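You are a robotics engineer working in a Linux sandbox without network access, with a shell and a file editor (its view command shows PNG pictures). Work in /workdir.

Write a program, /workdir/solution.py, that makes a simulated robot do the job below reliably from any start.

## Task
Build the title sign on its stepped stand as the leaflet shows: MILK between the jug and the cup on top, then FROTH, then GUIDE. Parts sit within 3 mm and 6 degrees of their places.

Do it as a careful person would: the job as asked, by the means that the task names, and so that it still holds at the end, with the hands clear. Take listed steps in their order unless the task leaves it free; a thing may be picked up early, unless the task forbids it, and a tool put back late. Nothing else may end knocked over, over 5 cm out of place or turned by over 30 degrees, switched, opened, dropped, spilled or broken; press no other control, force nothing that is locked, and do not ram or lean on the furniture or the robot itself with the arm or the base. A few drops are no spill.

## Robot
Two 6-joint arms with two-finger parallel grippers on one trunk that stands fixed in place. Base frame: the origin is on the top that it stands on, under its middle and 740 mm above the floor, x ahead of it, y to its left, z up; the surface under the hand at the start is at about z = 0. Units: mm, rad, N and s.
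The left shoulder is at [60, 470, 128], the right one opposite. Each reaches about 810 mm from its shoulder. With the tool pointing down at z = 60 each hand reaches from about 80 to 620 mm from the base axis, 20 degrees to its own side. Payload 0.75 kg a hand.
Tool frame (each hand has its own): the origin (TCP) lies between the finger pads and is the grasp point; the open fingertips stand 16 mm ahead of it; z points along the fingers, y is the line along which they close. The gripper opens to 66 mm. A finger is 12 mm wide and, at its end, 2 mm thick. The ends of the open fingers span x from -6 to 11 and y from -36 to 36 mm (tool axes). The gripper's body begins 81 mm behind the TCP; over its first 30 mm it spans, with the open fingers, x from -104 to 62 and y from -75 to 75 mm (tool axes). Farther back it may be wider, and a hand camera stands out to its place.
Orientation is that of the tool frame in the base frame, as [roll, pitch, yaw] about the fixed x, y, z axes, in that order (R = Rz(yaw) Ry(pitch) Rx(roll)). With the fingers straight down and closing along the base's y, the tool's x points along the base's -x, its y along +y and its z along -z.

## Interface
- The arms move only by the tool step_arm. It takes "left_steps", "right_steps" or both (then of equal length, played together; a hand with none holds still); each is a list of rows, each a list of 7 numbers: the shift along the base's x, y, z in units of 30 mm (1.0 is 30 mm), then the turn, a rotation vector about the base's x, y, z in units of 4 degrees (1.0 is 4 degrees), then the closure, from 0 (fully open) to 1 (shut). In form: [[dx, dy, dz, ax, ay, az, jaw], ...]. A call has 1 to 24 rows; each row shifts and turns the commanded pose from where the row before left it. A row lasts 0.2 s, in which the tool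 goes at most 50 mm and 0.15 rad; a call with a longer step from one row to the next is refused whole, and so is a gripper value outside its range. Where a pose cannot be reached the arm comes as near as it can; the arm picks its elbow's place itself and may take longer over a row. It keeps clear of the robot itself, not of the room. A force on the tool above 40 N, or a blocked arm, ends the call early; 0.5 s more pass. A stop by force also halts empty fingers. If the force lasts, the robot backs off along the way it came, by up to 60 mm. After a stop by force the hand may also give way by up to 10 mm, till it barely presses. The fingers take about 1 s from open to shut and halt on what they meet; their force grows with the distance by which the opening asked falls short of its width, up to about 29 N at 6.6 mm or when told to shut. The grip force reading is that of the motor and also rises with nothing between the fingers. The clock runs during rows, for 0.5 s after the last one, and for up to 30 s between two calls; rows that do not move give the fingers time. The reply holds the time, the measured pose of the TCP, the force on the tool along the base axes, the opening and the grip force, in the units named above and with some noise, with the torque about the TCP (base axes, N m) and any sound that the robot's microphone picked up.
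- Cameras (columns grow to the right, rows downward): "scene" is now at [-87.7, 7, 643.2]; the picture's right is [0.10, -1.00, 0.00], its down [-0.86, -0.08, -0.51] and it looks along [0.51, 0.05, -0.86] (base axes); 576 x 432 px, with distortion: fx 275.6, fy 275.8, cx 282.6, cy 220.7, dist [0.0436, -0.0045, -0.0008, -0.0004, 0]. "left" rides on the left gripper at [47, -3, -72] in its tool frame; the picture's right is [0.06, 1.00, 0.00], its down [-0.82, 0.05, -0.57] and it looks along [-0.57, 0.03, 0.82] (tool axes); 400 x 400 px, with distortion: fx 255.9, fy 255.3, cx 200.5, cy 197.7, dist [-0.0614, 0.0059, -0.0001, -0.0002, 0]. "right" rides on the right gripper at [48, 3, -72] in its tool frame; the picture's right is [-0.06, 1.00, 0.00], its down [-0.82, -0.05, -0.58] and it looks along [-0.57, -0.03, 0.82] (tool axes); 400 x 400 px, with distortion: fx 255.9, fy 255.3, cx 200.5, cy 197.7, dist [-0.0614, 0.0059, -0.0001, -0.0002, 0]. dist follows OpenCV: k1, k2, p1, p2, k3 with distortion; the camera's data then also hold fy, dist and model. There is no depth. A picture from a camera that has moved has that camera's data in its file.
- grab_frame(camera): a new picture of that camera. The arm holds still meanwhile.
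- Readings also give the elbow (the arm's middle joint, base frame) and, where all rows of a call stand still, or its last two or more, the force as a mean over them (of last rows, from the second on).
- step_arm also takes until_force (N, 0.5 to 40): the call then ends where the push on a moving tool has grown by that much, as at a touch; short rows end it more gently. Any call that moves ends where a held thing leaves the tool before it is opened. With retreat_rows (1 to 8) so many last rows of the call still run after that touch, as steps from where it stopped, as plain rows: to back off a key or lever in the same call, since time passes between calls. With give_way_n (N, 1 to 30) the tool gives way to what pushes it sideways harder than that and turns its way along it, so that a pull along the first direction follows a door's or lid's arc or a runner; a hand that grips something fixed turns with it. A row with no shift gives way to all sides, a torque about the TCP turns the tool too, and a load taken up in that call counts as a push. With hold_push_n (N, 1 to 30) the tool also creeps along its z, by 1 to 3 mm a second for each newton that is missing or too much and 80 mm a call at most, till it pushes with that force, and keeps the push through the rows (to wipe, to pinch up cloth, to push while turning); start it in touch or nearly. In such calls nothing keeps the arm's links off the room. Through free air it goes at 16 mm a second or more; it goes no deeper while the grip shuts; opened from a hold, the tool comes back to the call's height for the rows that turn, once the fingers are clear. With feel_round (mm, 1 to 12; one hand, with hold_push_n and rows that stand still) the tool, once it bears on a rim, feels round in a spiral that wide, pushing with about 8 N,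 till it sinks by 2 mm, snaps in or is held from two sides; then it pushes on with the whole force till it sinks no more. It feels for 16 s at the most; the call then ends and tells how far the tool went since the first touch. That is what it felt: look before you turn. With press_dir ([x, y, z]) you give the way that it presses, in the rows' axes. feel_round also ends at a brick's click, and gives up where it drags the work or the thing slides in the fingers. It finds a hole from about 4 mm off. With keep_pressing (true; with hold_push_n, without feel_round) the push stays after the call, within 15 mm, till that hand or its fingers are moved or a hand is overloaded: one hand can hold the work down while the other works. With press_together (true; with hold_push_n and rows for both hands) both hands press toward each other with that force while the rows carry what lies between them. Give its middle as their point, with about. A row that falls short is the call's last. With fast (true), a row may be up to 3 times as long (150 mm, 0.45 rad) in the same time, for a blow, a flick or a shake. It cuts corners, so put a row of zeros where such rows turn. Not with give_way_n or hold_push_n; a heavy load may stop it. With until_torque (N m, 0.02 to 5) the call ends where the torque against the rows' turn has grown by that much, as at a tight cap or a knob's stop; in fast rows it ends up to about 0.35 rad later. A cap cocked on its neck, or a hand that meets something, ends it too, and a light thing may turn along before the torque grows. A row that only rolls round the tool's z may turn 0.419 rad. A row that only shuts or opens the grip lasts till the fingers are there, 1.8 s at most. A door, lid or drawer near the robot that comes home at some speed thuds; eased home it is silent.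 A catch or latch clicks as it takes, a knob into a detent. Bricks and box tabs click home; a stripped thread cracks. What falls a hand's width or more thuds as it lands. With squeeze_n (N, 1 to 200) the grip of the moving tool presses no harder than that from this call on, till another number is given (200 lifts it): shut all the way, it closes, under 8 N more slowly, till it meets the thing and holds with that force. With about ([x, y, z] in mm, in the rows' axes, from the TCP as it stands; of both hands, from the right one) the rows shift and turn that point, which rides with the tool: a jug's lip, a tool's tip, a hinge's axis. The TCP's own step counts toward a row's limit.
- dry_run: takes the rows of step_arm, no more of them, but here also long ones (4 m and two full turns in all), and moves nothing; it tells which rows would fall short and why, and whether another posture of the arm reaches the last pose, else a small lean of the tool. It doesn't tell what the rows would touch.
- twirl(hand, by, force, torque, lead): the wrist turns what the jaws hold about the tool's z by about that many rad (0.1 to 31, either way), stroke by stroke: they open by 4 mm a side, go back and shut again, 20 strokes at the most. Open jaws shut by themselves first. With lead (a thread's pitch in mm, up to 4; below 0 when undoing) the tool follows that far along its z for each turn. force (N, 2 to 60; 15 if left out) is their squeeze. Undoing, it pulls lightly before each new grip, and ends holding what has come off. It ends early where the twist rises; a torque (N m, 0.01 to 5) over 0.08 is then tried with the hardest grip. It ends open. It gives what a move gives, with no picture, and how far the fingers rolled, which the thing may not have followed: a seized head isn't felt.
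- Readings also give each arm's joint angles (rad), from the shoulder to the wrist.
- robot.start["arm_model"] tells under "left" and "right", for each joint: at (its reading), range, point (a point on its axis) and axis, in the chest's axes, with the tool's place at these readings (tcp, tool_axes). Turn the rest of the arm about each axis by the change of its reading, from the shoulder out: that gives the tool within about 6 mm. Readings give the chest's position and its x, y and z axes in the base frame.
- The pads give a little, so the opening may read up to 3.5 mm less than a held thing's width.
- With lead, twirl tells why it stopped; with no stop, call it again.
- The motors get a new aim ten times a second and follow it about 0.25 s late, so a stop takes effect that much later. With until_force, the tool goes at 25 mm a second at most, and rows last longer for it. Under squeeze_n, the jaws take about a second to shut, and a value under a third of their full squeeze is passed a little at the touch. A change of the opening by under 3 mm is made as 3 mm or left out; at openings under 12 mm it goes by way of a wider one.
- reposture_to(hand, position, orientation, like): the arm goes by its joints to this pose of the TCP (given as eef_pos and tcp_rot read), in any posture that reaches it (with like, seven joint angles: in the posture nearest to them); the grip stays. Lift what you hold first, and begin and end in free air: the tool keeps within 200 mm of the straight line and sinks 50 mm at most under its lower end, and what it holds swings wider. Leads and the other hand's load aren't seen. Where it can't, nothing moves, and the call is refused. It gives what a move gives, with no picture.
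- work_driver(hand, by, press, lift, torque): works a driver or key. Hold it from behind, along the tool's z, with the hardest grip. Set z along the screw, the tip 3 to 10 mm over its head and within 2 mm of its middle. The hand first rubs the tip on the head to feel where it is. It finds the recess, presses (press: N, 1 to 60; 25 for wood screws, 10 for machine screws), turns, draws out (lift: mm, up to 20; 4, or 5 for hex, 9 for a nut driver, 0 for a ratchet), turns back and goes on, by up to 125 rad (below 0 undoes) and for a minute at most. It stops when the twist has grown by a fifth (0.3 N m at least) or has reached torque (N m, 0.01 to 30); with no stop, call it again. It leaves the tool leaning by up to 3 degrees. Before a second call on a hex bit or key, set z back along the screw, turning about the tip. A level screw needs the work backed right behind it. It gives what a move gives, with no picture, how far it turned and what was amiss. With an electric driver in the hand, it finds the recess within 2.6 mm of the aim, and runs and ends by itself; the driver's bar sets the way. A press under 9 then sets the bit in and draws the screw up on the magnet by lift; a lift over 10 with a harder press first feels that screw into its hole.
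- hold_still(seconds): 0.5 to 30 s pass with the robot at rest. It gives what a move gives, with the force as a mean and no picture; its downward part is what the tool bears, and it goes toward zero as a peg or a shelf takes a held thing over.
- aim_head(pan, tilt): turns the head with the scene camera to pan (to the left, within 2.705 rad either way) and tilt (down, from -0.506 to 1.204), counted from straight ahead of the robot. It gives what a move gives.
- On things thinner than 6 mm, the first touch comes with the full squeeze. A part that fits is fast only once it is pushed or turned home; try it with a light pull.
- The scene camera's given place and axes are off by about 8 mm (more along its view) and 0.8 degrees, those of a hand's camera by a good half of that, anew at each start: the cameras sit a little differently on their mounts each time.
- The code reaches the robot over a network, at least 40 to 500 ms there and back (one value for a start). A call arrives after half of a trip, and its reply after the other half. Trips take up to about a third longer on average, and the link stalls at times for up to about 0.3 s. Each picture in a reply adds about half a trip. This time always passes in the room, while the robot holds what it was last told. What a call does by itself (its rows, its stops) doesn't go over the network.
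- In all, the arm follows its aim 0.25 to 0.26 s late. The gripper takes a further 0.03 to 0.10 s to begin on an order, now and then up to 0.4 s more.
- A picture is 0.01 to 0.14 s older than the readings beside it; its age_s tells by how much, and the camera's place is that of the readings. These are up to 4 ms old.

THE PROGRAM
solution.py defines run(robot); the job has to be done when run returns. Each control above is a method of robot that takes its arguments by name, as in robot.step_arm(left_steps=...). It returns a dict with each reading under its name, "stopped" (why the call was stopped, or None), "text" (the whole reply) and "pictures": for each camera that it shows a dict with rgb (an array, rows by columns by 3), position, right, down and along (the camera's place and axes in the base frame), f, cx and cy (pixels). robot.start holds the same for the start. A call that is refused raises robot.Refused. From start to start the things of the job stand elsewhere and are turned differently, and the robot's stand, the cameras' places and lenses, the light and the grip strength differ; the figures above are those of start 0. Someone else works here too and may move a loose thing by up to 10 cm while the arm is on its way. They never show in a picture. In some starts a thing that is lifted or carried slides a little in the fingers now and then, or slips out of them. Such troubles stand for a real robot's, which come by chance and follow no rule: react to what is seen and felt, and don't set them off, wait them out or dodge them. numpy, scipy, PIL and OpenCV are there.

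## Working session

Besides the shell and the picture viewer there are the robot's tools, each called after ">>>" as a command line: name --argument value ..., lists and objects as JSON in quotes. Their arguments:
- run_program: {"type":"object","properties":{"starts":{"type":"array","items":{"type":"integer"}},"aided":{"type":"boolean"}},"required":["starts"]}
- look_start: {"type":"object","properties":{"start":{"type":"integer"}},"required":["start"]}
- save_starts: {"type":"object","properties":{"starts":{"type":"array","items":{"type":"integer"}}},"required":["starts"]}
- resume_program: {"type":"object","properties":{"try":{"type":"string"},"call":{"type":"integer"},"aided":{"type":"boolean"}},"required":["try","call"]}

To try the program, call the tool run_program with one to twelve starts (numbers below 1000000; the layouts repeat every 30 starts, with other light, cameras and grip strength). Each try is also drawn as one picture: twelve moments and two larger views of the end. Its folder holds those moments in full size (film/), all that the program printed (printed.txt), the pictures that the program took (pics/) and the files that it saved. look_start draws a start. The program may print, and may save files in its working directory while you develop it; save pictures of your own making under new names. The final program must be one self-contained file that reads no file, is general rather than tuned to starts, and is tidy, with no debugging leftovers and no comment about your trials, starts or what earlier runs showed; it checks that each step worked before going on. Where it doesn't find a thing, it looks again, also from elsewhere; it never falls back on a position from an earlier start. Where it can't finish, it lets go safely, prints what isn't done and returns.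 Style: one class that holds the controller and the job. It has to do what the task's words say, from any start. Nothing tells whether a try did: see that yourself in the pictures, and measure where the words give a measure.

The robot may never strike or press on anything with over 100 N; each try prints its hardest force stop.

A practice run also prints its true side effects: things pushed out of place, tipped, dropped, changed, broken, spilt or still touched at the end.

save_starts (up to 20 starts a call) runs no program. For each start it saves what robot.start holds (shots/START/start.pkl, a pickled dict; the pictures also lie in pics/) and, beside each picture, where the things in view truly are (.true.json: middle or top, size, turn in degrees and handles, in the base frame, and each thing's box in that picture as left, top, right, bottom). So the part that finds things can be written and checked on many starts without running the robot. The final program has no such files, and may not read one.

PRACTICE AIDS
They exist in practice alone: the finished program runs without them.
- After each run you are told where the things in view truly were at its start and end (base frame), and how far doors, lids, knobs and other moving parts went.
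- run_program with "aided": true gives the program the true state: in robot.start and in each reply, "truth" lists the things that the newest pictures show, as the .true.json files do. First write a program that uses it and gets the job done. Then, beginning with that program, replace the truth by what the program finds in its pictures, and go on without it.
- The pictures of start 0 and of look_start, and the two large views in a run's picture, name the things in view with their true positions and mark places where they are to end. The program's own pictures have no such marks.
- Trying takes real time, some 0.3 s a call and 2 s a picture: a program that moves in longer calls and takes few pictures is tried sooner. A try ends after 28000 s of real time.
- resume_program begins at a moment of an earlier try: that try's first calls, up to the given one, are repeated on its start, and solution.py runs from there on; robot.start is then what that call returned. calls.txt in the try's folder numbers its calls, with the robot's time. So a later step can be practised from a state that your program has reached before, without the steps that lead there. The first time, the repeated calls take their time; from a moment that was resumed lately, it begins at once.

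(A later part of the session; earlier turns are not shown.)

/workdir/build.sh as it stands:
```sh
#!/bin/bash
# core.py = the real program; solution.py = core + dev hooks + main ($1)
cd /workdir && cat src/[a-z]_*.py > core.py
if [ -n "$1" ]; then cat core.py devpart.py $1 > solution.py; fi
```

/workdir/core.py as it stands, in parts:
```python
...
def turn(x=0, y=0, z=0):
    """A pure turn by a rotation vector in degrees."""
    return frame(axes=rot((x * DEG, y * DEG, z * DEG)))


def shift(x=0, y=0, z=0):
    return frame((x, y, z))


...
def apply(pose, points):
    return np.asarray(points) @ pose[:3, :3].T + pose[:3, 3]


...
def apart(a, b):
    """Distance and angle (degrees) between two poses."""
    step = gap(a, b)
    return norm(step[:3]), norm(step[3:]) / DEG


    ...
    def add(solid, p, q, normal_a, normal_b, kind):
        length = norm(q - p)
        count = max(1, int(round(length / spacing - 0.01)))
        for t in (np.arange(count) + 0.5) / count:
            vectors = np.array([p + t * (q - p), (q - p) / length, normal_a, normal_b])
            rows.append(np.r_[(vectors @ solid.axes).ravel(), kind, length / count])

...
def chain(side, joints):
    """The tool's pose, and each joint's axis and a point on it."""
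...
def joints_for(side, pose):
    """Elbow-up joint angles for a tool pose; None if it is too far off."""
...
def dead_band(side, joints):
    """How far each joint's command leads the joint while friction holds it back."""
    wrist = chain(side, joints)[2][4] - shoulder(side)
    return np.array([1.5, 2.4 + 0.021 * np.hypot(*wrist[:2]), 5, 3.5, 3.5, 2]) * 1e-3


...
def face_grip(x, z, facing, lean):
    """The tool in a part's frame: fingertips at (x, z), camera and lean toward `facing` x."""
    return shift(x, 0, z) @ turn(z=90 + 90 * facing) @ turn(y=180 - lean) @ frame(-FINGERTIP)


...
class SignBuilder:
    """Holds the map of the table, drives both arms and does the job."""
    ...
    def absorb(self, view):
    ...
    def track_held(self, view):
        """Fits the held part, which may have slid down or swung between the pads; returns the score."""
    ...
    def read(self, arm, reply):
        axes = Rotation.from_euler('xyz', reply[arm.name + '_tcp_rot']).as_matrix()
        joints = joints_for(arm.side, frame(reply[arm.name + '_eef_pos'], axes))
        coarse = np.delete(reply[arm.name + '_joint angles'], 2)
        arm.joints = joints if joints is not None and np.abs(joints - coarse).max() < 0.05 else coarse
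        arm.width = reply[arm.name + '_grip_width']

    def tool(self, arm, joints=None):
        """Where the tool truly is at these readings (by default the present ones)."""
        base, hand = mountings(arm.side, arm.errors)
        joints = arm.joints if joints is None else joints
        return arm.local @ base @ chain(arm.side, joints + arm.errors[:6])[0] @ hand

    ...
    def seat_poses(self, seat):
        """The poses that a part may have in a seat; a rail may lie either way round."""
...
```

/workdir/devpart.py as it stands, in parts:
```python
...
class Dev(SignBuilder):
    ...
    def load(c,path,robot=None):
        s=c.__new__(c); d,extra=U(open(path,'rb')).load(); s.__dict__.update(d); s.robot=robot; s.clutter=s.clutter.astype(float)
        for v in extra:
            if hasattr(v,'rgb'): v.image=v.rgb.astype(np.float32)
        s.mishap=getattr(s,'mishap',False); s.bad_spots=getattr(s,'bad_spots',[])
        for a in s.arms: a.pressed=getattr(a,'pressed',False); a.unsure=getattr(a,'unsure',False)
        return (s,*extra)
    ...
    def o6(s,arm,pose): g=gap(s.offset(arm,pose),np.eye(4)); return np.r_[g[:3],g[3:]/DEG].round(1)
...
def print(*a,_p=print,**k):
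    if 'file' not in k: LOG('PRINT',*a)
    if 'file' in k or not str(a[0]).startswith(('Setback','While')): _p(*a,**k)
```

```bash
cd /workdir; cat harness.py; cat > t41.py <<'E'
from core import *
b=np.linspace(0,64,200)
for lean in (0,10,20,30):
  for roll in (2,4):
    out=[]
    for z in (5,7):
        T=shift(0,-5,60)@turn(x=roll)@face_grip(0,z,1,lean)
        best=-9
        for side in (1,-1):
          for x in (np.interp(b,(0,31,46,64),(8.3,14.3,20,28)),-2-.365*b):
            p=apply(T,np.c_[x,side*(14+np.interp(b,(0,31,46,64),(2.5,15.4,21,26))),16-b])
            p=p[p[:,2]<106]; best=max(best,(p[:,1]-26).max())
        out.append(round(best,1))
    print('lean',lean,'roll',roll,'intrusion z5,z7',out)
E
python3 t41.py; for x in "3 124" "6 44" "8 156" "13 93" "13 182" "5 39"; do set -- $x; echo "== $x"; grep -n -B7 -A7 "view $2 " runs/020_start$1/log.txt | cut -c1-170; done
```

```text
from core import *
import core
exec(open('/workdir/devpart.py').read())
core.grips_for=grips_for
import glob,types
def kind_of(name):
    if name.startswith('letter'): return name[-1].upper()
    for k,v in (('jug','jug'),('cup picture','cup'),('five-slot','rail5'),('six-slot','rail6'),('sign stand','stand'),('rack','rack')):
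        if k in name: return v
def truth_things(items):
    out=[]
    for t in items:
        k=kind_of(t['name'])
        if not k or t['size'][0] not in(34,280,284,188): continue
        c=np.array(t['centre']); R=turn(z=t['yaw'])@turn(x=t['tilt'] if t['tilt']>60 else 0)
        if k in GLYPHS: P=frame(c)@R@shift(z=(11-t['size'][2]/2))
        else: P=level(c[0],c[1],t['foot_top_z'][0],t['yaw'])
        out.append((k,P))
    return out
def seed(n):
    st=pickle.load(open('/workdir/shots/%d/start.pkl'%n,'rb')); s=Dev(types.SimpleNamespace(start=st,calls=0,time=0,dry_run=lambda **k:{'text':''})); seen=[]
    for f in glob.glob('/workdir/shots/%d/pics/*.true.json'%n):
        d=json.load(open(f))
        for k,P in truth_things(d['things']):
            if all(apart(P,Q)[0]>3 for _,Q in seen): seen.append((k,P))
    for names in ('DEFGHIIK','LMO_TU__'):
        k,P=next((k,P) for k,P in seen if k in names and k!='I' and len(k)==1)
        R=P@inv(shift(*RACK_SEATS[names.index(k)],20)); R[2,3]=0
        seen.append(('rack',R))
        for k,q in zip(names.replace('O_','OR' if not any(k=='R' for k,_ in seen) and n%3 else 'O_'),RACK_SEATS):
            if k!='_' and all(apart(R@shift(*q,20),Q)[0]>8 for _,Q in seen): seen.append((k,R@shift(*q,20)))
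    for k,P in seen: SignBuilder.put_on_map(s,make_thing(k,P),P,1,1)
    v=make_view(st['pictures']['scene']); sc,P=s.locate_leaflet(v); SignBuilder.put_on_map(s,make_thing('leaflet',P),P,1,1)
    return s,v
lean 0 roll 2 intrusion z5,z7 [np.float64(0.1), np.float64(-0.7)]
lean 0 roll 4 intrusion z5,z7 [np.float64(-1.9), np.float64(-2.6)]
lean 10 roll 2 intrusion z5,z7 [np.float64(1.3), np.float64(0.5)]
lean 10 roll 4 intrusion z5,z7 [np.float64(-0.7), np.float64(-1.4)]
lean 20 roll 2 intrusion z5,z7 [np.float64(3.2), np.float64(2.5)]
lean 20 roll 4 intrusion z5,z7 [np.float64(1.2), np.float64(0.5)]
lean 30 roll 2 intrusion z5,z7 [np.float64(6.0), np.float64(5.1)]
lean 30 roll 4 intrusion z5,z7 [np.float64(3.9), np.float64(3.1)]
== 3 124
415-     held 0.78 [ 0.4 -0.4  0.3 -0.4 -0.1  0.2]
416-  view 122 r check c433 t862 sc 0.68 [-0.1  0.2 -0.1 -0.1  0.  -0. ] low:
417-     held 0.79 [ 0.   0.1 -0.  -0.   0.  -0.2]
418-     confirm stand 0.68 -> 0.68 own 0.60
419-  view 123 r check c435 t866 sc 0.66 [-0.   0.1  0.1 -0.  -0.  -0.1] low:
420-     held 0.66 [ 0.  -0.2  0.  -0.4 -0.   0.2]
421-     confirm rail5 0.66 -> 0.66 own 0.80
422:  view 124 r check c437 t869 sc 0.69 [-0.2  0.3  0.1 -0.1 -0.2 -0.2] low:
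423-     held 0.70 [ 0.  -0.1 -0.1 -0.2 -0.1 -0.2]
424-     confirm rail5 0.68 -> 0.68 own 0.76
425-PRINT Setback: something is in the way of the hand
426-  view 125 h head_survey c442 t879 sc 0.73 [ 0.1  0.3  0.  -0.  -0.   0. ] low:
427-  view 126 h head_survey c444 t882 sc 0.74 [ 0.1  0.1  0.2 -0.   0.  -0. ] low:
428-  view 127 h head_survey c446 t885 sc 0.73 [ 0.  -0.1  0.3  0.  -0.1  0.1] low:
429-  view 128 r recover c447 t885 sc 0.84 [-0.  -0.4 -0.   0.2 -0.1 -0.1] low:
== 6 44
136-     settle [-0.2  1.1 -0.9] 3
137-     shut 27.0
138-  view 42 l take c160 t284 sc 0.64 [ 0.   0.1 -0.   0.1 -0.1 -0. ] low:
139-     held 0.80 [-0.8  0.1  0.7  0.1  0.2  0.4]
140-  view 43 l check c162 t287 sc 0.74 [-0.1  0.4 -0.2 -0.1 -0.1 -0.1] low:
141-     held 0.73 [-0.1 -0.   0.1  0.1  0.  -0. ]
142-     confirm stand 0.73 -> 0.73 own 0.61
143:  view 44 l check c164 t288 sc 0.71 [ 0.1  0.1 -0.1 -0.1 -0.1 -0. ] low:
144-     held 0.76 [ 0.1 -0.1 -0.1 -0.2 -0.  -0. ]
145-     confirm stand 0.70 -> 0.70 own 0.53
146-PRINT Setback: something is in the way of the hand
147-  view 45 h head_survey c169 t297 sc 0.76 [ 0.1  0.   0.2 -0.  -0.  -0. ] low:
148-  view 46 h head_survey c171 t300 sc 0.77 [ 0.3 -0.  -0.2 -0.1 -0.   0. ] low:
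149-  view 47 h head_survey c173 t302 sc 0.77 [ 0.2 -0.4  0.3 -0.  -0.  -0. ] low:
150-     held 0.76 [-0.   0.1 -0.2  0.2  0.   0. ]
== 8 156
510-     held 0.76 [ 0.4  0.   0.3  0.  -0.4  0. ]
511-  view 154 l check c543 t904 sc 0.81 [ 0.3 -0.1  0.2  0.   0.   0.1] low:
512-     held 0.77 [ 0.   0.  -0.1 -0.  -0.   0. ]
513-     confirm stand 0.82 -> 0.82 own 0.82
514-  view 155 l check c545 t906 sc 0.74 [-0.1 -0.2  0.3 -0.   0.  -0. ] low:
515-     held 0.64 [-0.  -0.   0.  -0.1 -0.   0. ]
516-     confirm rail5 0.75 -> 0.75 own 0.84
517:  view 156 l check c547 t908 sc 0.68 [-0.3 -0.  -0.  -0.1  0.1  0.1] low: rail5 0.44/62
518-     held 0.68 [-2.5 -0.   0.2  0.1  3.7 -0. ]
519-     confirm rail5 0.67 -> 0.67 own 0.70
520-PRINT Setback: something is in the way of the hand
521-  view 157 h head_survey c552 t918 sc 0.72 [-0.2  0.   0.5 -0.   0.  -0. ] low:
522-  view 158 h head_survey c554 t920 sc 0.75 [-0.4  0.1  0.2 -0.   0.  -0. ] low:
523-  view 159 h head_survey c556 t922 sc 0.73 [ 0.7 -0.2  0.7  0.  -0.   0. ] low:
524-  view 160 l recover c557 t922 sc 0.87 [ 0.2 -0.1 -0.1  0.1  0.  -0. ] low:
== 13 93
309-  view 91 r release c370 t692 sc 0.72 [-0.1  0.  -0.2 -0.  -0.   0. ] low: rail6 0.48/47
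310-     misfit jug 0.84 [ 0.  0.  0. -0. -0. -0.] False
311-PLAN c370 t692 (0, 5) cup right final cost 0.7 f1 lean 0 at [ 0.  0. 15.] cpu 0.6
312-     take cup right (308 -423 11 y-41 t0) w12 cost 0.6 
313-  view 92 r take c372 t698 sc 0.76 [ 0.4 -0.1  0.3 -0.   0.1  0.1] low:
314-     confirm cup 0.74 -> 0.74 own 0.74
315-     settle [-3.9 -0.4 -0.7] 2
316:  view 93 r take c375 t701 sc 0.76 [ 0.1 -0.1 -0.2  0.  -0.   0.1] low:
317-     confirm cup 0.74 -> 0.74 own 0.74
318-     settle [-3.4 -0.2 -0.5] 2
319-PRINT Setback: something is in the way of the hand
320-  view 94 h head_survey c385 t718 sc 0.76 [-0.1  0.4 -0.2 -0.  -0.   0. ] low:
321-  view 95 h head_survey c387 t720 sc 0.78 [ 0.3 -0.1 -0.2 -0.   0.  -0. ] low:
322-  view 96 h head_survey c389 t723 sc 0.77 [ 0.1 -0.1  0.5  0.  -0.1  0. ] low:
323-PLAN c389 t723 (0, 5) cup right final cost 0.9 f-1 lean 10 at [-4.  0. 15.] cpu 0.5
== 13 182
621-  view 180 l insert_piece c712 t1345 sc 0.67 [-0.1  0.1 -0.1 -0.   0.1 -0. ] low: rail5 0.41/59
622-  view 181 l check c715 t1349 sc 0.69 [-0.1 -0.2 -0.1  0.  -0.   0. ] low: rail5 0.45/69
623-     held 0.61 [ 0.8  0.   0.5 -0.  -1.3  0. ]
624-     confirm rail5 0.69 -> 0.69 own 0.78
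625-     settle [ 0.8  0.9 -0.6] 4
626-     press3 [-2.6 -2.6  3.6] -> [-3.8 -2.2  5.   2.8 -3.   0. ]
627-     press1 [-0.  0. -2.] -> [-0.6 -0.7  0.8 -0.3 -0.   0.2]
628:  view 182 l insert_piece c723 t1364 sc 0.66 [ 0.  -0.1 -0.3  0.   0.  -0. ] low: rail5 0.20/42
629-PRINT Setback: out of reach
630-  view 183 h head_survey c728 t1375 sc 0.73 [-0.   0.2 -0.2 -0.  -0.  -0. ] low:
631-  view 184 h head_survey c730 t1378 sc 0.77 [ 0.2 -0.2 -0.1 -0.   0.  -0.1] low:
632-  view 185 h head_survey c732 t1381 sc 0.75 [ 0.  -0.1  0.5  0.  -0.1  0. ] low:
633-PLAN c732 t1381 (2, 3) D right final cost 2.7 f-1 lean 0 at [-10.   0.  27.] cpu 0.6
634-     take D right (366 -138 30 y-86 t0) w12 cost 2.7 
635-  view 186 r take c734 t1387 sc 0.73 [ 0.   0.2  0.1 -0.1  0.  -0. ] low: rail5 0.47/63
== 5 39
78-PRINT Setback: the part slipped out of the fingers
79-  view 36 h head_survey c101 t266 sc 0.78 [-0.1  0.  -0.3 -0.  -0.   0. ] low:
80-     + rail5 (174 -109 0 y-96 t0)
81-  view 37 h head_survey c103 t270 sc 0.80 [ 0.2 -0.2  0.   0.   0.  -0. ] low:
82-  view 38 h head_survey c105 t272 sc 0.80 [-0.1  0.1  0.3  0.  -0.   0. ] low:
83-PLAN c105 t272 (2, None) rail5 right final cost 3.0 f-1 lean 0 at [0. 0. 5.] cpu 0.7
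84-     take rail5 right (174 -109 0 y-96 t0) w28 cost 0.0 
85:  view 39 r take c107 t279 sc 0.79 [ 0.3  0.5 -0.1  0.1 -0.1 -0.1] low:
86-     confirm rail5 0.73 -> 0.73 own 0.73
87-PRINT Setback: out of reach
88-  view 40 h head_survey c111 t287 sc 0.79 [-0.1  0.1 -0.2 -0.  -0.   0. ] low:
89-  view 41 h head_survey c113 t289 sc 0.80 [ 0.1 -0.1  0.  -0.   0.  -0. ] low:
90-  view 42 h head_survey c115 t292 sc 0.80 [-0.   0.1  0.2  0.  -0.   0. ] low:
91-PLAN c115 t292 (2, None) rail5 left final cost 3.3 f-1 lean 20 at [-20.   0.   5.] cpu 0.7
92-     take rail5 left (174 -109 0 y-96 t0) w28 cost 1.3 
```

```bash
cd /workdir; ls runs/020_start3 | grep -v -E '^[vd][0-9]|^plan'; sed -n 434,441p runs/020_start3/calls.txt | cut -c1-400; echo; sed -n 162,168p runs/020_start6/calls.txt | cut -c1-400; echo; sed -n 545,551p runs/020_start8/calls.txt | cut -c1-400; echo;  sed -n 372,384p runs/020_start13/calls.txt | cut -c1-400; grep -h settle runs/020_start*/log.txt | awk '{gsub(/[\[\]]/," "); m=sqrt($2*$2+$3*$3); b=int(m); h[b]++; c[$5]++} END{for(k in h)print "miss",k,h[k]; for(k in c)print "calls",k,c[k]}' | sort
```

```text
calls.txt
end.pkl
film
film.png
log.txt
pics
printed.txt
solution.py
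434 866.2 s step_arm
435 866.5 s grab_frame
436 868.6 s step_arm
437 869.0 s grab_frame
438 871.0 s step_arm
439 872.7 s step_arm
440 877.3 s step_arm
441 879.0 s aim_head

162 286.9 s grab_frame
163 288.5 s step_arm
164 288.6 s grab_frame
165 290.2 s step_arm
166 291.5 s step_arm
167 295.9 s step_arm
168 297.3 s aim_head

545 906.0 s grab_frame
546 908.2 s step_arm
547 908.3 s grab_frame
548 910.0 s step_arm
549 911.4 s step_arm
550 916.4 s step_arm
551 917.9 s aim_head

372 698.4 s grab_frame
373 700.3 s step_arm
374 701.4 s step_arm
375 701.7 s grab_frame
376 703.0 s step_arm
377 704.0 s step_arm
378 705.2 s step_arm
379 706.2 s step_arm
380 707.2 s step_arm
381 708.8 s step_arm
382 714.5 s step_arm
383 715.8 s step_arm
384 717.5 s aim_head
calls 0 78
calls 1 414
calls 2 132
calls 3 56
calls 4 148
miss 0 521
miss 1 277
miss 2 24
miss 3 6
```

```bash
cd /workdir; ./build.sh; cat > t42.py <<'E'
from harness import *
import harness
class Stop(Exception): pass
for run,i,seat in (('020_start6',44,(0,None)),('020_start3',124,None),('020_start8',156,None)):
    for j in (i-1,i):
        s,v=Dev.load('runs/%s/v%03d.pkl'%(run,j),types.SimpleNamespace(calls=0,time=0)); arm=v.arm
        arm.held.parent=v; SignBuilder.absorb(s,v); SignBuilder.track_held(s,v)
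        seat=s.seat; G=min(s.seat_poses(seat),key=lambda p:apart(p,s.tool(arm)@arm.hold)[1])
        print(run,j,seat,arm.name,'offset',s.o6(arm,G),'joints',arm.joints,'\n   lag',(arm.command-arm.joints)*1e3,'sag',arm.sag*1e3,'lead',arm.lead,'band',dead_band(arm.side,arm.joints)*1e3,'aim-j',(arm.aim-arm.joints)*1e3)
E
cd tmp && PYTHONPATH=/workdir python3 - <<'E'
import os; os.chdir('/workdir'); exec(open('t42.py').read())
E
```

```text
Traceback (most recent call last):
  File "<stdin>", line 1, in <module>
  File "<string>", line 1, in <module>
  File "/workdir/harness.py", line 1, in <module>
    from core import *
  File "/workdir/core.py", line 15, in <module>
    import cv2
ModuleNotFoundError: No module named 'cv2'
```

```bash
cd /workdir; echo $PYTHONPATH; python3 t42.py
```

```text
020_start6 43 (0, None) left offset [-2.5  1.5 35.8 -0.1 -0.1  0.7] joints [ 0.71  0.71  0.74  0.32  1.42 -0.77] 
   lag [  6.34  13.93 -53.6  -12.46  19.66   7.53] sag [  7.84   0.17 -48.6  -15.96  16.16   9.53] lead [-1.  1. -1.  1.  1. -1.] band [ 1.5  13.73  5.    3.5   3.5   2.  ] aim-j [  4.92   9.85 -21.44  -0.55  12.53  -5.13]
020_start6 44 (0, None) left offset [ 2.9 -1.7 19.9  0.  -0.  -0.2] joints [ 0.72  0.72  0.78  0.32  1.37 -0.78] 
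   lag [  2.41   9.97 -32.49  -7.21   8.98   1.02] sag [  0.91   0.17 -37.49 -10.71  12.48   3.02] lead [ 1.    0.71  1.    1.   -1.   -1.  ] band [ 1.5  13.78  5.    3.5   3.5   2.  ] aim-j [-6.92 -3.97 11.1   5.25 -3.69 -6.5 ]
020_start3 123 (1, 3) right offset [ 8.1 -1.  30.6  4.3  5.1 -0.2] joints [ 0.87  0.45  1.23  0.09  1.21 -0.77] 
   lag [ 10.06  16.64 -44.87 -10.98  19.21   4.14] sag [  8.56   3.97 -39.87  -7.48  22.71   6.14] lead [ 1.  1. -1. -1. -1. -1.] band [ 1.5  12.52  5.    3.5   3.5   2.  ] aim-j [ 11.48  26.31 -54.22  -8.57  24.8    8.1 ]
020_start3 124 (1, 3) right offset [-3.5  1.8 17.   4.6  5.  -0.1] joints [ 0.88  0.49  1.21  0.08  1.19 -0.76] 
   lag [ 10.83   3.52 -23.32 -16.86   5.75  10.93] sag [  9.33  -9.12 -28.32 -13.36   9.25   8.93] lead [ 1.  1.  1. -1. -1.  1.] band [ 1.5  12.72  5.    3.5   3.5   2.  ] aim-j [  0.77 -13.1   21.55  -5.88 -13.47   2.78]
020_start8 155 (2, 2) left offset [ 3.8  1.5 46.2  5.2 -5.9 -0.3] joints [ 0.97  0.68  1.    0.41  0.96 -0.75] 
   lag [  2.55  -4.52 -15.97 -14.28   4.25  19.86] sag [  2.33   9.07 -20.97 -17.78   7.75  21.86] lead [ 0.15 -1.    1.    1.   -1.   -1.  ] band [ 1.5  13.61  5.    3.5   3.5   2.  ] aim-j [  1.72   3.7   29.03  -4.41 -20.19   2.41]
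020_start8 156 (2, 2) left offset [-0.4  0.7 11.8  5.  -1.5  0.4] joints [ 0.97  0.71  1.06  0.42  0.88 -0.77] 
   lag [  2.81  12.4  -17.38 -22.35  16.59  22.09] sag [  2.33  -1.2  -22.38 -25.85  20.09  24.09] lead [ 0.32  1.    1.    1.   -1.   -1.  ] band [ 1.5  13.62  5.    3.5   3.5   2.  ] aim-j [  0.26 -10.27  -1.4   -8.08  12.33   2.24]
```

```bash
cd /workdir; cat > t43.py <<'E'
from harness import *
st=pickle.load(open('shots/0/start.pkl','rb'))
print([np.round(j['range'],2).tolist() for j in (st['arm_model']['left']['joints'] if isinstance(st['arm_model']['left'],dict) else st['arm_model']['left']) if 'range' in j])
for run,i in (('020_start13',182),('020_start5',39),('020_start13',93)):
    s,v=Dev.load('runs/%s/v%03d.pkl'%(run,i),types.SimpleNamespace(calls=0,time=0)); arm=v.arm
    for dz in (-45,-20,0,20,40):
        print(run,i,dz,joints_for(arm.side,shift(z=dz)@chain(arm.side,arm.joints)[0]))
E
python3 t43.py; sed -n 1,100p runs/020_start5/log.txt | cut -c1-200
```

```text
     + stand (414 -102 -0 y-95 t0)
     + leaflet (540 -82 1 y-89 t0)
     + rail6 (274 -166 0 y-94 t0)
     + rail5 (210 138 0 y-19 t0)
     + rail5 (175 -105 0 y-94 t0)
     + rack (443 -371 0 y-93 t0)
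     + rack (443 241 0 y-100 t0)
  view 1 h head_survey c6 t19 sc 0.81 [-2.9  3.8 -2.4 -0.  -0.   0.1] low:
  view 2 h head_survey c8 t22 sc 0.81 [ 0.9  1.2 -0.4  0.  -0.1  0. ] low:
  view 3 l calibrate c11 t31 sc 0.80 [ 5.5  2.4  1.1 -0.4  1.3 -0.4] low: rack 0.35/28
  view 4 l calibrate c13 t36 sc 0.79 [-2.  -1.   0.9  0.5  0.3 -0. ] low:
  view 5 r calibrate c16 t46 sc 0.77 [-4.4  3.3  2.3  0.4  1.  -2.5] low:
  view 6 r calibrate c18 t51 sc 0.76 [0.6 0.3 0.2 0.3 0.1 0.1] low:
  view 7 r find_pieces c20 t57 sc 0.62 [ 0.3 -1.6  0.3  0.1 -0.3 -0. ] low:
     + L (464 -309 20 y-94 t0)
     + M (461 -355 20 y-94 t0)
     + O (458 -401 20 y-94 t0)
     + T (408 -305 20 y-94 t0)
     + U (405 -351 20 y-94 t0)
  view 8 l find_pieces c23 t69 sc 0.42 [-0.   0.9  0.2 -0.2 -0.1  0.1] low: rack 0.42/449
     + D (479 298 20 y-100 t0)
     + E (471 253 20 y-100 t0)
     + F (463 207 20 y-100 t0)
     + G (454 162 20 y-100 t0)
     + H (424 308 20 y-100 t0)
     + I (416 263 20 y-100 t0)
     + I (408 218 20 y-100 t0)
     + K (399 172 20 y-100 t0)
  view 9 h head_survey c26 t77 sc 0.79 [-0.1  0.1 -0.2 -0.  -0.   0. ] low:
  view 10 h head_survey c28 t80 sc 0.80 [-0.2 -0.1  0.   0.   0.  -0. ] low:
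  view 11 h head_survey c30 t82 sc 0.81 [-0.1  0.1  0.3  0.  -0.   0. ] low:
 inspect orange [ 354. -315.   25.] 2.7
  view 12 r inspect c32 t89 sc 0.80 [-0.6 -0.3 -0.4  0.1  0.1  0. ] low:
     identify cup 64 0.71 (352 -316 11 y-66 t0); cup 63 0.71 (352 -316 11 y-66 t0); cup -1 0.37 (367 -321 11 y-158 t0); jug -1 0.38 (352 -316 11 y-67 t0);
  view 13 r inspect c34 t92 sc 0.80 [ 0.1 -0.2  0.1  0.1  0.  -0. ] low:
     identify cup 67 0.72 (352 -316 11 y-66 t0); cup 67 0.72 (352 -316 11 y-66 t0); cup 4 0.42 (367 -322 11 y-159 t0); jug -7 0.34 (357 -326 11 y-159 t0);
     + cup (352 -316 11 y-66 t0)
  view 13 r inspect c34 t92 sc 0.80 [ 0.1 -0.2  0.2  0.1  0.  -0. ] low:
 inspect orange [ 557. -397.   25.] 2.7
     identify jug 57 0.62 (548 -392 11 y-37 t0); jug 56 0.62 (548 -392 11 y-37 t0); jug -22 0.30 (548 -393 11 y-46 t0); jug -27 0.21 (570 -403 11 y173 t0);
  view 15 r inspect c38 t103 sc 0.77 [ 0.   0.2  0.4  0.1 -0.1  0.1] low:
     identify jug 73 0.75 (548 -392 11 y-37 t0); jug 73 0.75 (548 -392 11 y-38 t0); jug 72 0.75 (548 -392 11 y-38 t0); jug -19 0.22 (564 -394 11 y-140 t0);
     + jug (548 -392 11 y-37 t0)
  view 15 r inspect c38 t103 sc 0.77 [-0.1  0.3  0.3  0.1 -0.   0.1] low:
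 inspect white [ 457. -519.   25.] 1.9
  view 16 r inspect c41 t114 sc 0.89 [ 0.2  0.1  0.  -0.1  0.   0. ] low:
     identify R -10 0.34 (468 -514 6 y164 t90); R -15 0.30 (457 -516 11 y-108 t0); R -17 0.29 (459 -511 11 y-102 t0); R -17 0.27 (467 -503 11 y-70 t0);
  view 17 r find_pieces c43 t120 sc 0.80 [ 0.5 -0.8  0.3 -0.2 -0.   0.1] low:
  view 18 r find_pieces c45 t124 sc 0.68 [-0.5  0.6 -0.4 -0.2  0.1 -0. ] low:
  view 19 r find_pieces c47 t127 sc 0.72 [-0.1 -0.2  0.2 -0.   0.  -0. ] low:
  view 20 r find_pieces c49 t132 sc 0.81 [ 0.5 -0.6 -0.1 -0.1  0.1  0. ] low:
 inspect white [385. 399.  25.] 1.8
  view 21 l inspect c52 t141 sc 0.71 [-0.3  0.3 -0.2 -0.1 -0.  -0.1] low: rack 0.49/57
     identify R -22 0.28 (361 390 11 y90 t0); R -30 0.25 (362 389 11 y-90 t0); R -32 0.25 (381 459 6 y0 t90); R -47 0.16 (372 389 11 y84 t0);
  view 22 r find_pieces c55 t148 sc 0.79 [ 0.3  0.  -0.1 -0.1 -0.1 -0. ] low:
  view 23 r find_pieces c58 t158 sc 0.93 [-0.1 -0.1 -0.2 -0.   0.2  0.1] low:
  view 24 r find_pieces c61 t166 sc 0.82 [ 0.3  0.1  0.4  0.1  0.1 -0. ] low:
 inspect white [ 703. -491.   25.] 1.6
 inspect white [ 730. -412.   25.] 1.3
 inspect white [536. 545.  25.] 1.7
 inspect white [352. 516.  25.] 1.6
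     identify R 3 0.43 (377 412 6 y1 t90); R 0 0.37 (376 412 6 y180 t90); R -2 0.29 (364 428 11 y60 t0); R -3 0.30 (386 413 6 y12 t90);
     identify R -21 0.16 (362 386 11 y100 t0); R -22 0.16 (362 387 11 y-80 t0); R -24 0.27 (421 408 6 y90 t90); R -34 0.24 (351 393 6 y91 t90);
  view 31 h head_survey c83 t238 sc 0.79 [-0.1  0.  -0.2 -0.  -0.   0. ] low:
  view 32 h head_survey c85 t240 sc 0.80 [ 0.  -0.   0.1  0.   0.  -0. ] low:
  view 33 h head_survey c87 t243 sc 0.80 [-0.2 -0.1  0.2  0.  -0.   0. ] low:
PLAN c87 t243 (2, None) rail5 right final cost 0.0 f1 lean 0 at [0. 0. 5.] cpu 0.7
     take rail5 right (167 -107 0 y-94 t0) w28 cost 0.0 
  view 34 r take c89 t249 sc 0.86 [-0.1  0.5 -0.3 -0.   0.1  0.1] low:
     confirm rail5 0.77 -> 0.77 own 0.77
     settle [ 0.2 -1.8 -1.2] 2
  view 35 r take c92 t252 sc 0.87 [ 0.   0.1 -0.   0.   0.   0. ] low:
     confirm rail5 0.80 -> 0.80 own 0.80
     settle [-0.8 -1.1 -0.2] 1
     settle [ 0.8 -0.3 -0.7] 2
     shut 27.1
STOP call 97 stopped in row 7 (right hand): the held thing left the tool; the commanded pose is now the measured one
PRINT Setback: the part slipped out of the fingers
  view 36 h head_survey c101 t266 sc 0.78 [-0.1  0.  -0.3 -0.  -0.   0. ] low:
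     + rail5 (174 -109 0 y-96 t0)
  view 37 h head_survey c103 t270 sc 0.80 [ 0.2 -0.2  0.   0.   0.  -0. ] low:
  view 38 h head_survey c105 t272 sc 0.80 [-0.1  0.1  0.3  0.  -0.   0. ] low:
PLAN c105 t272 (2, None) rail5 right final cost 3.0 f-1 lean 0 at [0. 0. 5.] cpu 0.7
     take rail5 right (174 -109 0 y-96 t0) w28 cost 0.0 
  view 39 r take c107 t279 sc 0.79 [ 0.3  0.5 -0.1  0.1 -0.1 -0.1] low:
     confirm rail5 0.73 -> 0.73 own 0.73
PRINT Setback: out of reach
  view 40 h head_survey c111 t287 sc 0.79 [-0.1  0.1 -0.2 -0.  -0.   0. ] low:
  view 41 h head_survey c113 t289 sc 0.80 [ 0.1 -0.1  0.  -0.   0.  -0. ] low:
  view 42 h head_survey c115 t292 sc 0.80 [-0.   0.1  0.2  0.  -0.   0. ] low:
PLAN c115 t292 (2, None) rail5 left final cost 3.3 f-1 lean 20 at [-20.   0.   5.] cpu 0.7
     take rail5 left (174 -109 0 y-96 t0) w28 cost 1.3 
  view 43 l take c118 t300 sc 0.78 [ 0.3 -0.1 -0.1  0.2 -0.1 -0.1] low:
     confirm rail5 0.74 -> 0.74 own 0.74
     settle [-0.2 -0.1 -1.5] 2
  view 44 l take c121 t303 sc 0.77 [ 0.3 -0.3 -0.   0.   0.  -0. ] low:
     confirm rail5 0.74 -> 0.74 own 0.74
     settle [0.4 0.  2.2] 0
     settle [ 1.1  0.1 -0.2] 1
     shut 27.1Traceback (most recent call last):
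  File "/workdir/t43.py", line 3, in <module>
    print([np.round(j['range'],2).tolist() for j in (st['arm_model']['left']['joints'] if isinstance(st['arm_model']['left'],dict) else st['arm_model']['left']) if 'range' in j])
                                                     ~~~~~~~~~~~~~~~~~~~~~~~^^^^^^^^^^
KeyError: 'joints'
```

View /workdir/runs/020_start5/film.png

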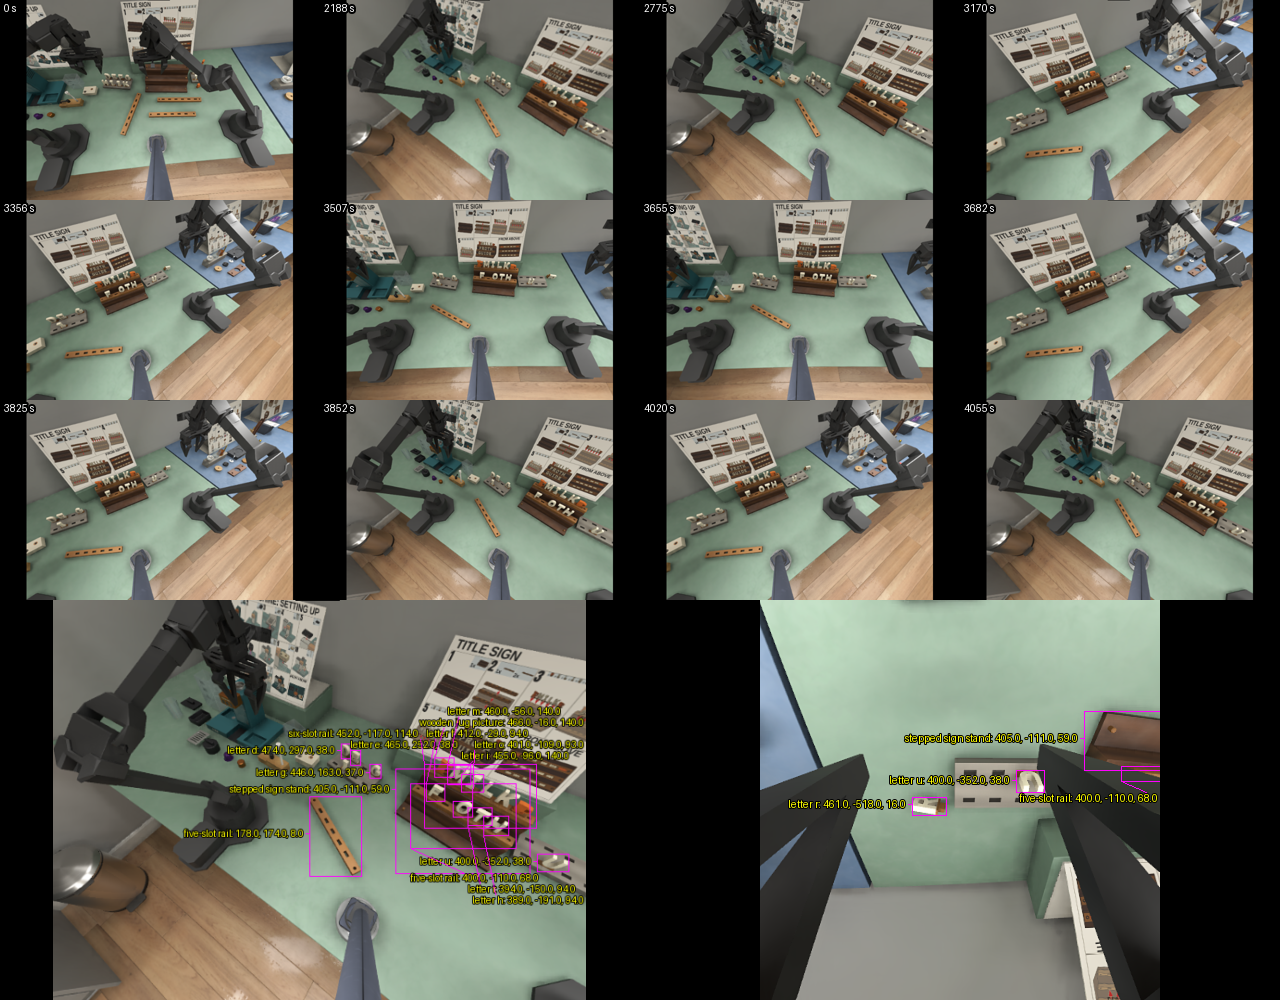

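```bash
cd /workdir; sed -i '/arm_model/d' t43.py; python3 t43.py; cat dd.py; python3 dd.py 2 600 020_start5:16,21; grep -h DROPPED runs/020_start10*/log.txt | cut -c1-200; for r in 1001 1021 1034 1035 1036 1037; do echo $r $(grep -c DROPPED runs/020_start$r/log.txt); done; python3 - <<'E'
import json,glob
for n in range(40):
    seen=set()
    for f in glob.glob('/workdir/shots/%d/pics/*.true.json'%n):
        for t in json.load(open(f))['things']:
            if t['name'].lower() in('letter r',) or (t['name'].startswith('letter') or 'picture' in t['name']) and t.get('tilt',0)>10: seen.add((t['name'],tuple(t['centre']),t['yaw'],t['tilt']))
    print(n,seen)
E
```

```text
020_start13 182 -45 [ 1.05  1.03  0.62  0.19  1.09 -0.57]
020_start13 182 -20 [ 1.05  1.02  0.56  0.18  1.16 -0.55]
020_start13 182 0 [ 1.05  1.02  0.48  0.17  1.23 -0.54]
020_start13 182 20 [ 1.05  1.06  0.34  0.17  1.34 -0.52]
020_start13 182 40 None
020_start5 39 -45 [1.24 0.28 1.94 0.01 0.95 2.95]
020_start5 39 -20 [1.24 0.24 1.92 0.01 1.02 2.95]
020_start5 39 0 [1.24 0.2  1.89 0.01 1.08 2.95]
020_start5 39 20 [1.24 0.17 1.86 0.01 1.15 2.96]
020_start5 39 40 [1.24 0.14 1.82 0.01 1.21 2.96]
020_start13 93 -45 [ 0.22 -0.07  2.43 -0.03  0.78 -2.21]
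020_start13 93 -20 [ 0.22 -0.14  2.4  -0.02  0.89 -2.21]
020_start13 93 0 [ 0.22 -0.19  2.37 -0.02  0.97 -2.22]
020_start13 93 20 [ 0.22 -0.23  2.33 -0.02  1.05 -2.22]
020_start13 93 40 [ 0.22 -0.27  2.28 -0.02  1.12 -2.22]
"""dd.py cols size RUN:idx,idx ...  (prefix r = raw picture)"""
import sys,cv2,glob
from harness import *
sz=int(sys.argv[2]); ims=[]
for a in sys.argv[3:]:
    r,idx=a.split(':'); run=glob.glob('/workdir/runs/'+r)[0]
    for i in idx.split(','):
        if i[0]=='r':
            s,v=Dev.load(f'{run}/v{int(i[1:]):03d}.pkl'); im=draw(v,[])
        else: im=cv2.imread(f'{run}/d{int(i):03d}.jpg')
        ims.append(cv2.resize(im,(sz,sz),interpolation=cv2.INTER_AREA))
grid(ims,int(sys.argv[1]))
DROPPED O [358.0, -33.0, 60.0] [74, 75, 76] [([239.0, -15.0, 6.0], 30.0, 90)]
DROPPED F [363.0, 211.0, 25.0] [83, 84, 85] [([285.0, 196.0, 6.0], -15.0, 90)]
DROPPED jug [194.0, -104.0, 25.0] [92, 93, 94] [([234.0, -120.0, 6.0], -97.0, 90)]
DROPPED R [353.0, 9.0, 60.0] [110, 111, 112] [([230.0, 48.0, 6.0], -50.0, 90)]
DROPPED G [297.0, 43.0, 25.0] [120, 121, 122] [([296.0, 50.0, 53.0], -84.0, 11)]
DROPPED H [441.0, 346.0, 25.0] [128, 129, 130] [([398.0, 414.0, 6.0], 106.0, 90)]
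DROPPED O [423.0, -88.0, 60.0] [83, 84, 85] [([421.0, -130.0, 92.0], 90.0, 93)]
DROPPED F [377.0, 51.0, 60.0] [92, 93, 94] [([347.0, 78.0, 6.0], 36.0, 90)]
DROPPED jug [477.0, 8.0, 60.0] [102, 103, 104] [([477.0, 3.0, 140.0], -92.0, 0)]
DROPPED D [371.0, -131.0, 25.0] [112, 113, 114] [([368.0, -166.0, 46.0], 85.0, 96)]
DROPPED R [487.0, -354.0, 25.0] [121, 122, 123] [([502.0, -321.0, 6.0], 56.0, 90)]
DROPPED G [388.0, 70.0, 25.0] [130, 131, 132] [([399.0, 195.0, 36.0], 86.0, 92)]
DROPPED H [334.0, 297.0, 25.0] [138, 139, 140] [([334.0, 292.0, 38.0], -94.0, 0)]
DROPPED O [303.0, -1.0, 60.0] [74, 75, 76] [([214.0, 103.0, 23.0], -84.0, 45)]
DROPPED F [274.0, 355.0, 25.0] [83, 84, 85] [([23.0, 174.0, 16.0], 40.0, 95)]
DROPPED jug [456.0, -300.0, 25.0] [92, 93, 94] [([506.0, -285.0, 6.0], -88.0, 90)]
DROPPED D [350.0, 394.0, 25.0] [100, 101, 102] [([399.0, 390.0, 6.0], 99.0, 90)]
DROPPED R [298.0, 40.0, 60.0] [109, 110, 111] [([167.0, 83.0, 6.0], 48.0, 90)]
DROPPED G [245.0, 75.0, 25.0] [119, 120, 121] [([210.0, 69.0, 27.0], -86.0, 109)]
DROPPED H [328.0, 358.0, 25.0] [128, 129, 130] [([358.0, 479.0, 16.0], 59.0, 93)]
DROPPED F [473.0, 214.0, 25.0] [80, 81, 82] [([473.0, 210.0, 38.0], -78.0, 0)]
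DROPPED jug [274.0, -143.0, 25.0] [89, 90, 91] [([163.0, -52.0, 6.0], -52.0, 90)]
DROPPED D [370.0, 121.0, 25.0] [98, 99, 100] [([372.0, 261.0, 16.0], 178.0, 97)]
DROPPED R [306.0, -96.0, 25.0] [107, 108, 109] [([314.0, -37.0, 45.0], 11.0, 91)]
DROPPED G [456.0, 190.0, 25.0] [116, 117, 118] [([456.0, 186.0, 48.0], -78.0, 0)]
DROPPED H [447.0, 62.0, 25.0] [125, 126, 127] [([452.0, 2.0, 17.0], 160.0, 92)]
DROPPED O [340.0, -32.0, 60.0] [74, 75, 76] [([357.0, 8.0, 82.0], -18.0, 90)]
DROPPED F [330.0, 84.0, 60.0] [83, 84, 85] [([242.0, -2.0, 6.0], -15.0, 90)]
DROPPED jug [411.0, 66.0, 60.0] [93, 94, 95] [([385.0, 137.0, 6.0], -159.0, 90)]
DROPPED D [336.0, 146.0, 25.0] [102, 103, 104] [([309.0, 210.0, 6.0], -170.0, 90)]
DROPPED R [404.0, -240.0, 25.0] [111, 112, 113] [([345.0, -214.0, 6.0], -63.0, 90)]
DROPPED G [412.0, 209.0, 25.0] [120, 121, 122] [([384.0, 133.0, 18.0], 99.0, 90)]
DROPPED H [351.0, 333.0, 25.0] [129, 130, 131] [([292.0, 370.0, 6.0], 159.0, 90)]
1001 6
1021 7
1034 7
1035 6
1036 0
1037 7
0 {('letter r', (531.0, -314.0, 38.0), -54.0, 0)}
1 {('letter r', (412.0, -508.0, 29.0), -136.0, 0)}
2 {('letter r', (325.0, -448.0, 29.0), -33.0, 0)}
3 {('letter r', (436.0, -419.0, 29.0), -93.0, 0)}
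4 {('letter r', (422.0, -475.0, 29.0), 19.0, 0)}
5 set()
6 {('letter r', (546.0, -320.0, 29.0), -18.0, 0)}
7 set()
8 set()
9 {('letter r', (554.0, -483.0, 29.0), -49.0, 0)}
10 {('letter r', (426.0, -425.0, 29.0), 111.0, 0)}
11 {('letter r', (415.0, -342.0, 29.0), 107.0, 0)}
12 {('letter r', (511.0, -363.0, 29.0), -26.0, 0)}
13 {('letter r', (443.0, -434.0, 38.0), -90.0, 0)}
14 {('letter r', (362.0, -413.0, 29.0), -144.0, 0)}
15 {('letter r', (512.0, -416.0, 29.0), -118.0, 0)}
16 {('letter r', (442.0, -427.0, 38.0), -93.0, 0)}
17 {('letter r', (413.0, -524.0, 29.0), -54.0, 0)}
18 {('letter r', (505.0, -465.0, 38.0), -79.0, 0)}
19 {('letter r', (387.0, -481.0, 29.0), 168.0, 0)}
20 {('letter r', (356.0, -589.0, 29.0), -35.0, 0)}
21 set()
22 {('letter r', (399.0, -479.0, 38.0), -82.0, 0)}
23 {('letter r', (426.0, -483.0, 6.0), 133.0, 90)}
24 {('letter r', (292.0, -356.0, 6.0), 3.0, 90)}
25 {('letter r', (523.0, -494.0, 29.0), 29.0, 0)}
26 set()
27 {('letter r', (460.0, -422.0, 38.0), -74.0, 0)}
28 {('letter r', (457.0, -435.0, 29.0), -107.0, 0)}
29 {('letter r', (479.0, -331.0, 38.0), -83.0, 0)}
30 {('letter r', (531.0, -314.0, 38.0), -54.0, 0)}
31 {('letter r', (411.0, -508.0, 29.0), -136.0, 0)}
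32 {('letter r', (325.0, -448.0, 29.0), -33.0, 0)}
33 {('letter r', (436.0, -419.0, 29.0), -93.0, 0)}
34 set()
35 set()
36 {('letter r', (546.0, -320.0, 29.0), -18.0, 0)}
37 {('letter r', (450.0, -421.0, 38.0), -88.0, 0)}
38 set()
39 set()
```

View /workdir/tmp/a.png

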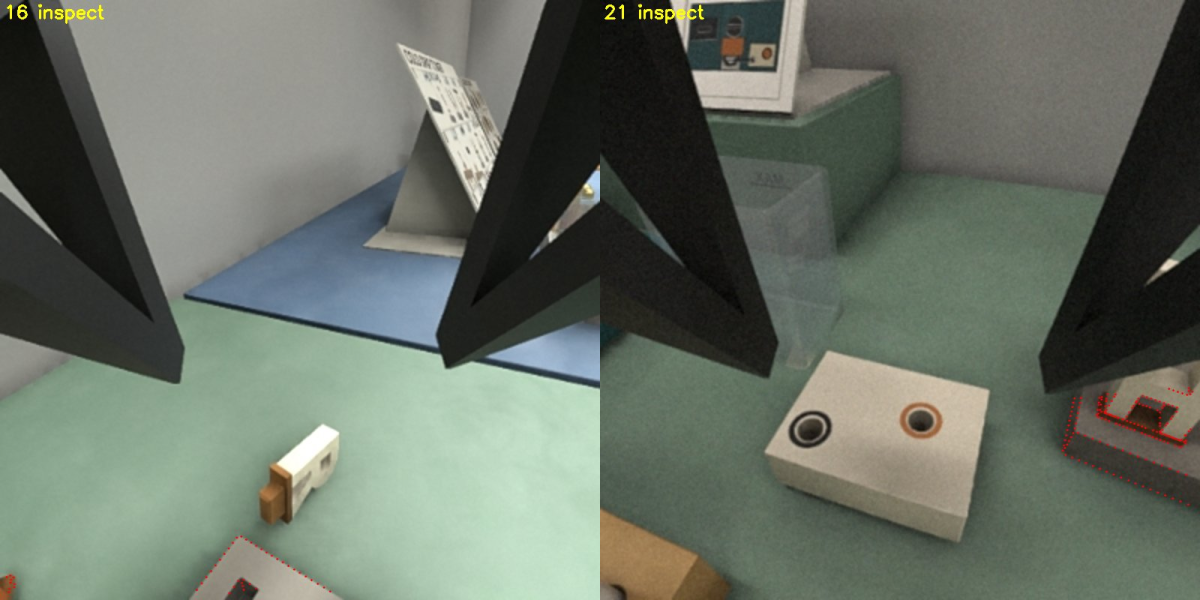

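```bash
cd /workdir; grep -E "inspect|PRINT|STOP" runs/020_start5/log.txt | grep -v "view" | awk '{print}' | cut -c1-90 | sed -n 1,200p | uniq -c | head -90; grep -l -i spout -r runs/020_start5/*.txt shots/5 shots/35 2>/dev/null; grep -o '"name": "[^"]*spout[^}]*' -r shots/*/pics/*.true.json | head
```

```text
      1  inspect orange [ 354. -315.   25.] 2.7
      1  inspect orange [ 557. -397.   25.] 2.7
      1  inspect white [ 457. -519.   25.] 1.9
      1  inspect white [385. 399.  25.] 1.8
      1  inspect white [ 703. -491.   25.] 1.6
      1  inspect white [ 730. -412.   25.] 1.3
      1  inspect white [536. 545.  25.] 1.7
      1  inspect white [352. 516.  25.] 1.6
      1 STOP call 97 stopped in row 7 (right hand): the held thing left the tool; the commanded po
      1 PRINT Setback: the part slipped out of the fingers
      1 PRINT Setback: out of reach
      4 PRINT Setback: the rail does not go over its pegs
      1  inspect white [ 456. -521.   25.] 1.9
      1  inspect white [377. 398.  25.] 1.8
      1  inspect white [361. 438.  25.] 1.5
      1  inspect white [ 731. -413.   25.] 1.3
      1  inspect white [354. 517.  25.] 1.6
      1 PRINT Setback: the R cannot be found
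      1  inspect white [ 456. -520.   25.] 1.9
      1  inspect white [377. 398.  25.] 1.7
      1  inspect white [ 729. -412.   25.] 1.3
      1  inspect white [ 614. -281.   25.] 1.0
      1  inspect white [363. 438.  25.] 1.5
      1 PRINT Setback: the R cannot be found
      1  inspect white [ 457. -521.   25.] 1.9
      1  inspect white [377. 396.  25.] 1.7
      1  inspect white [ -62. -258.   25.] 1.4
      1  inspect white [ 611. -282.   25.] 0.9
      1  inspect white [ 732. -412.   25.] 1.2
      1  inspect white [354. 521.  25.] 1.5
      1  inspect white [ 479. -312.   25.] 0.7
      1 PRINT Setback: the R cannot be found
      1  inspect white [ 457. -522.   25.] 1.9
      1  inspect white [377. 397.  25.] 1.8
      1  inspect white [ 615. -281.   25.] 1.0
      1  inspect white [ 730. -413.   25.] 1.3
      1  inspect white [356. 522.  25.] 1.5
      1  inspect white [411. 467.  25.] 1.3
      1  inspect white [392. 431.  25.] 1.9
      1 PRINT Setback: the R cannot be found
      1  inspect white [ 456. -521.   25.] 1.9
      1  inspect white [377. 396.  25.] 1.7
      1  inspect white [ -62. -266.   25.] 1.4
      1  inspect white [ 608. -282.   25.] 0.9
      1  inspect white [ 735. -340.   25.] 1.6
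      1 PRINT While searching: no place to look from
      1  inspect white [ 733. -412.   25.] 1.2
      1  inspect white [363. 525.  25.] 1.5
      1 PRINT Setback: the R cannot be found
      1  inspect white [ 456. -522.   25.] 1.9
      1  inspect white [377. 398.  25.] 1.7
      1  inspect white [ 609. -282.   25.] 1.1
      1  inspect white [ 737. -356.   25.] 1.6
      1 PRINT While searching: no place to look from
      1  inspect white [ 733. -413.   25.] 1.2
      1  inspect white [364. 521.  25.] 1.5
      1 PRINT Setback: the R cannot be found
      1 PRINT Setback: noplan rail5
      1  inspect white [ 457. -521.   25.] 1.9
      1  inspect white [379. 401.  25.] 1.8
      1  inspect white [ 612. -282.   25.] 0.9
      1  inspect white [ 732. -412.   25.] 1.2
      1  inspect white [396. 444.  25.] 1.4
      1  inspect white [352. 522.  25.] 1.5
      1 PRINT Setback: the R is not where it was
      1  inspect white [ 457. -520.   25.] 1.9
      1  inspect white [383. 433.  25.] 2.0
      1  inspect white [379. 398.  25.] 1.7
      1  inspect white [ 610. -279.   25.] 1.1
      1 PRINT While searching: no place to look from
      1  inspect white [ 735. -414.   25.] 1.2
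      1  inspect white [351. 521.  25.] 1.5
      1  inspect white [411. 467.  25.] 1.3
      1  inspect white [510. 598.  25.] 1.6
      1 PRINT While searching: no place to look from
      1  inspect white [446. 558.  25.] 1.4
      1 PRINT Setback: the R cannot be found
      1  inspect white [ 456. -521.   25.] 1.9
      1  inspect white [380. 399.  25.] 1.8
      1  inspect white [ 618. -263.   25.] 1.0
      1 PRINT While searching: no place to look from
      1  inspect white [ 730. -413.   25.] 1.3
      1  inspect white [358. 513.  25.] 1.6
      1  inspect white [393. 434.  25.] 1.4
      1  inspect white [509. 589.  25.] 1.5
      1 PRINT While searching: no place to look from
      1  inspect white [411. 465.  25.] 1.3
      1 PRINT Setback: the R cannot be found
      1  inspect white [ 457. -521.   25.] 1.9
      1  inspect white [379. 401.  25.] 1.8
```

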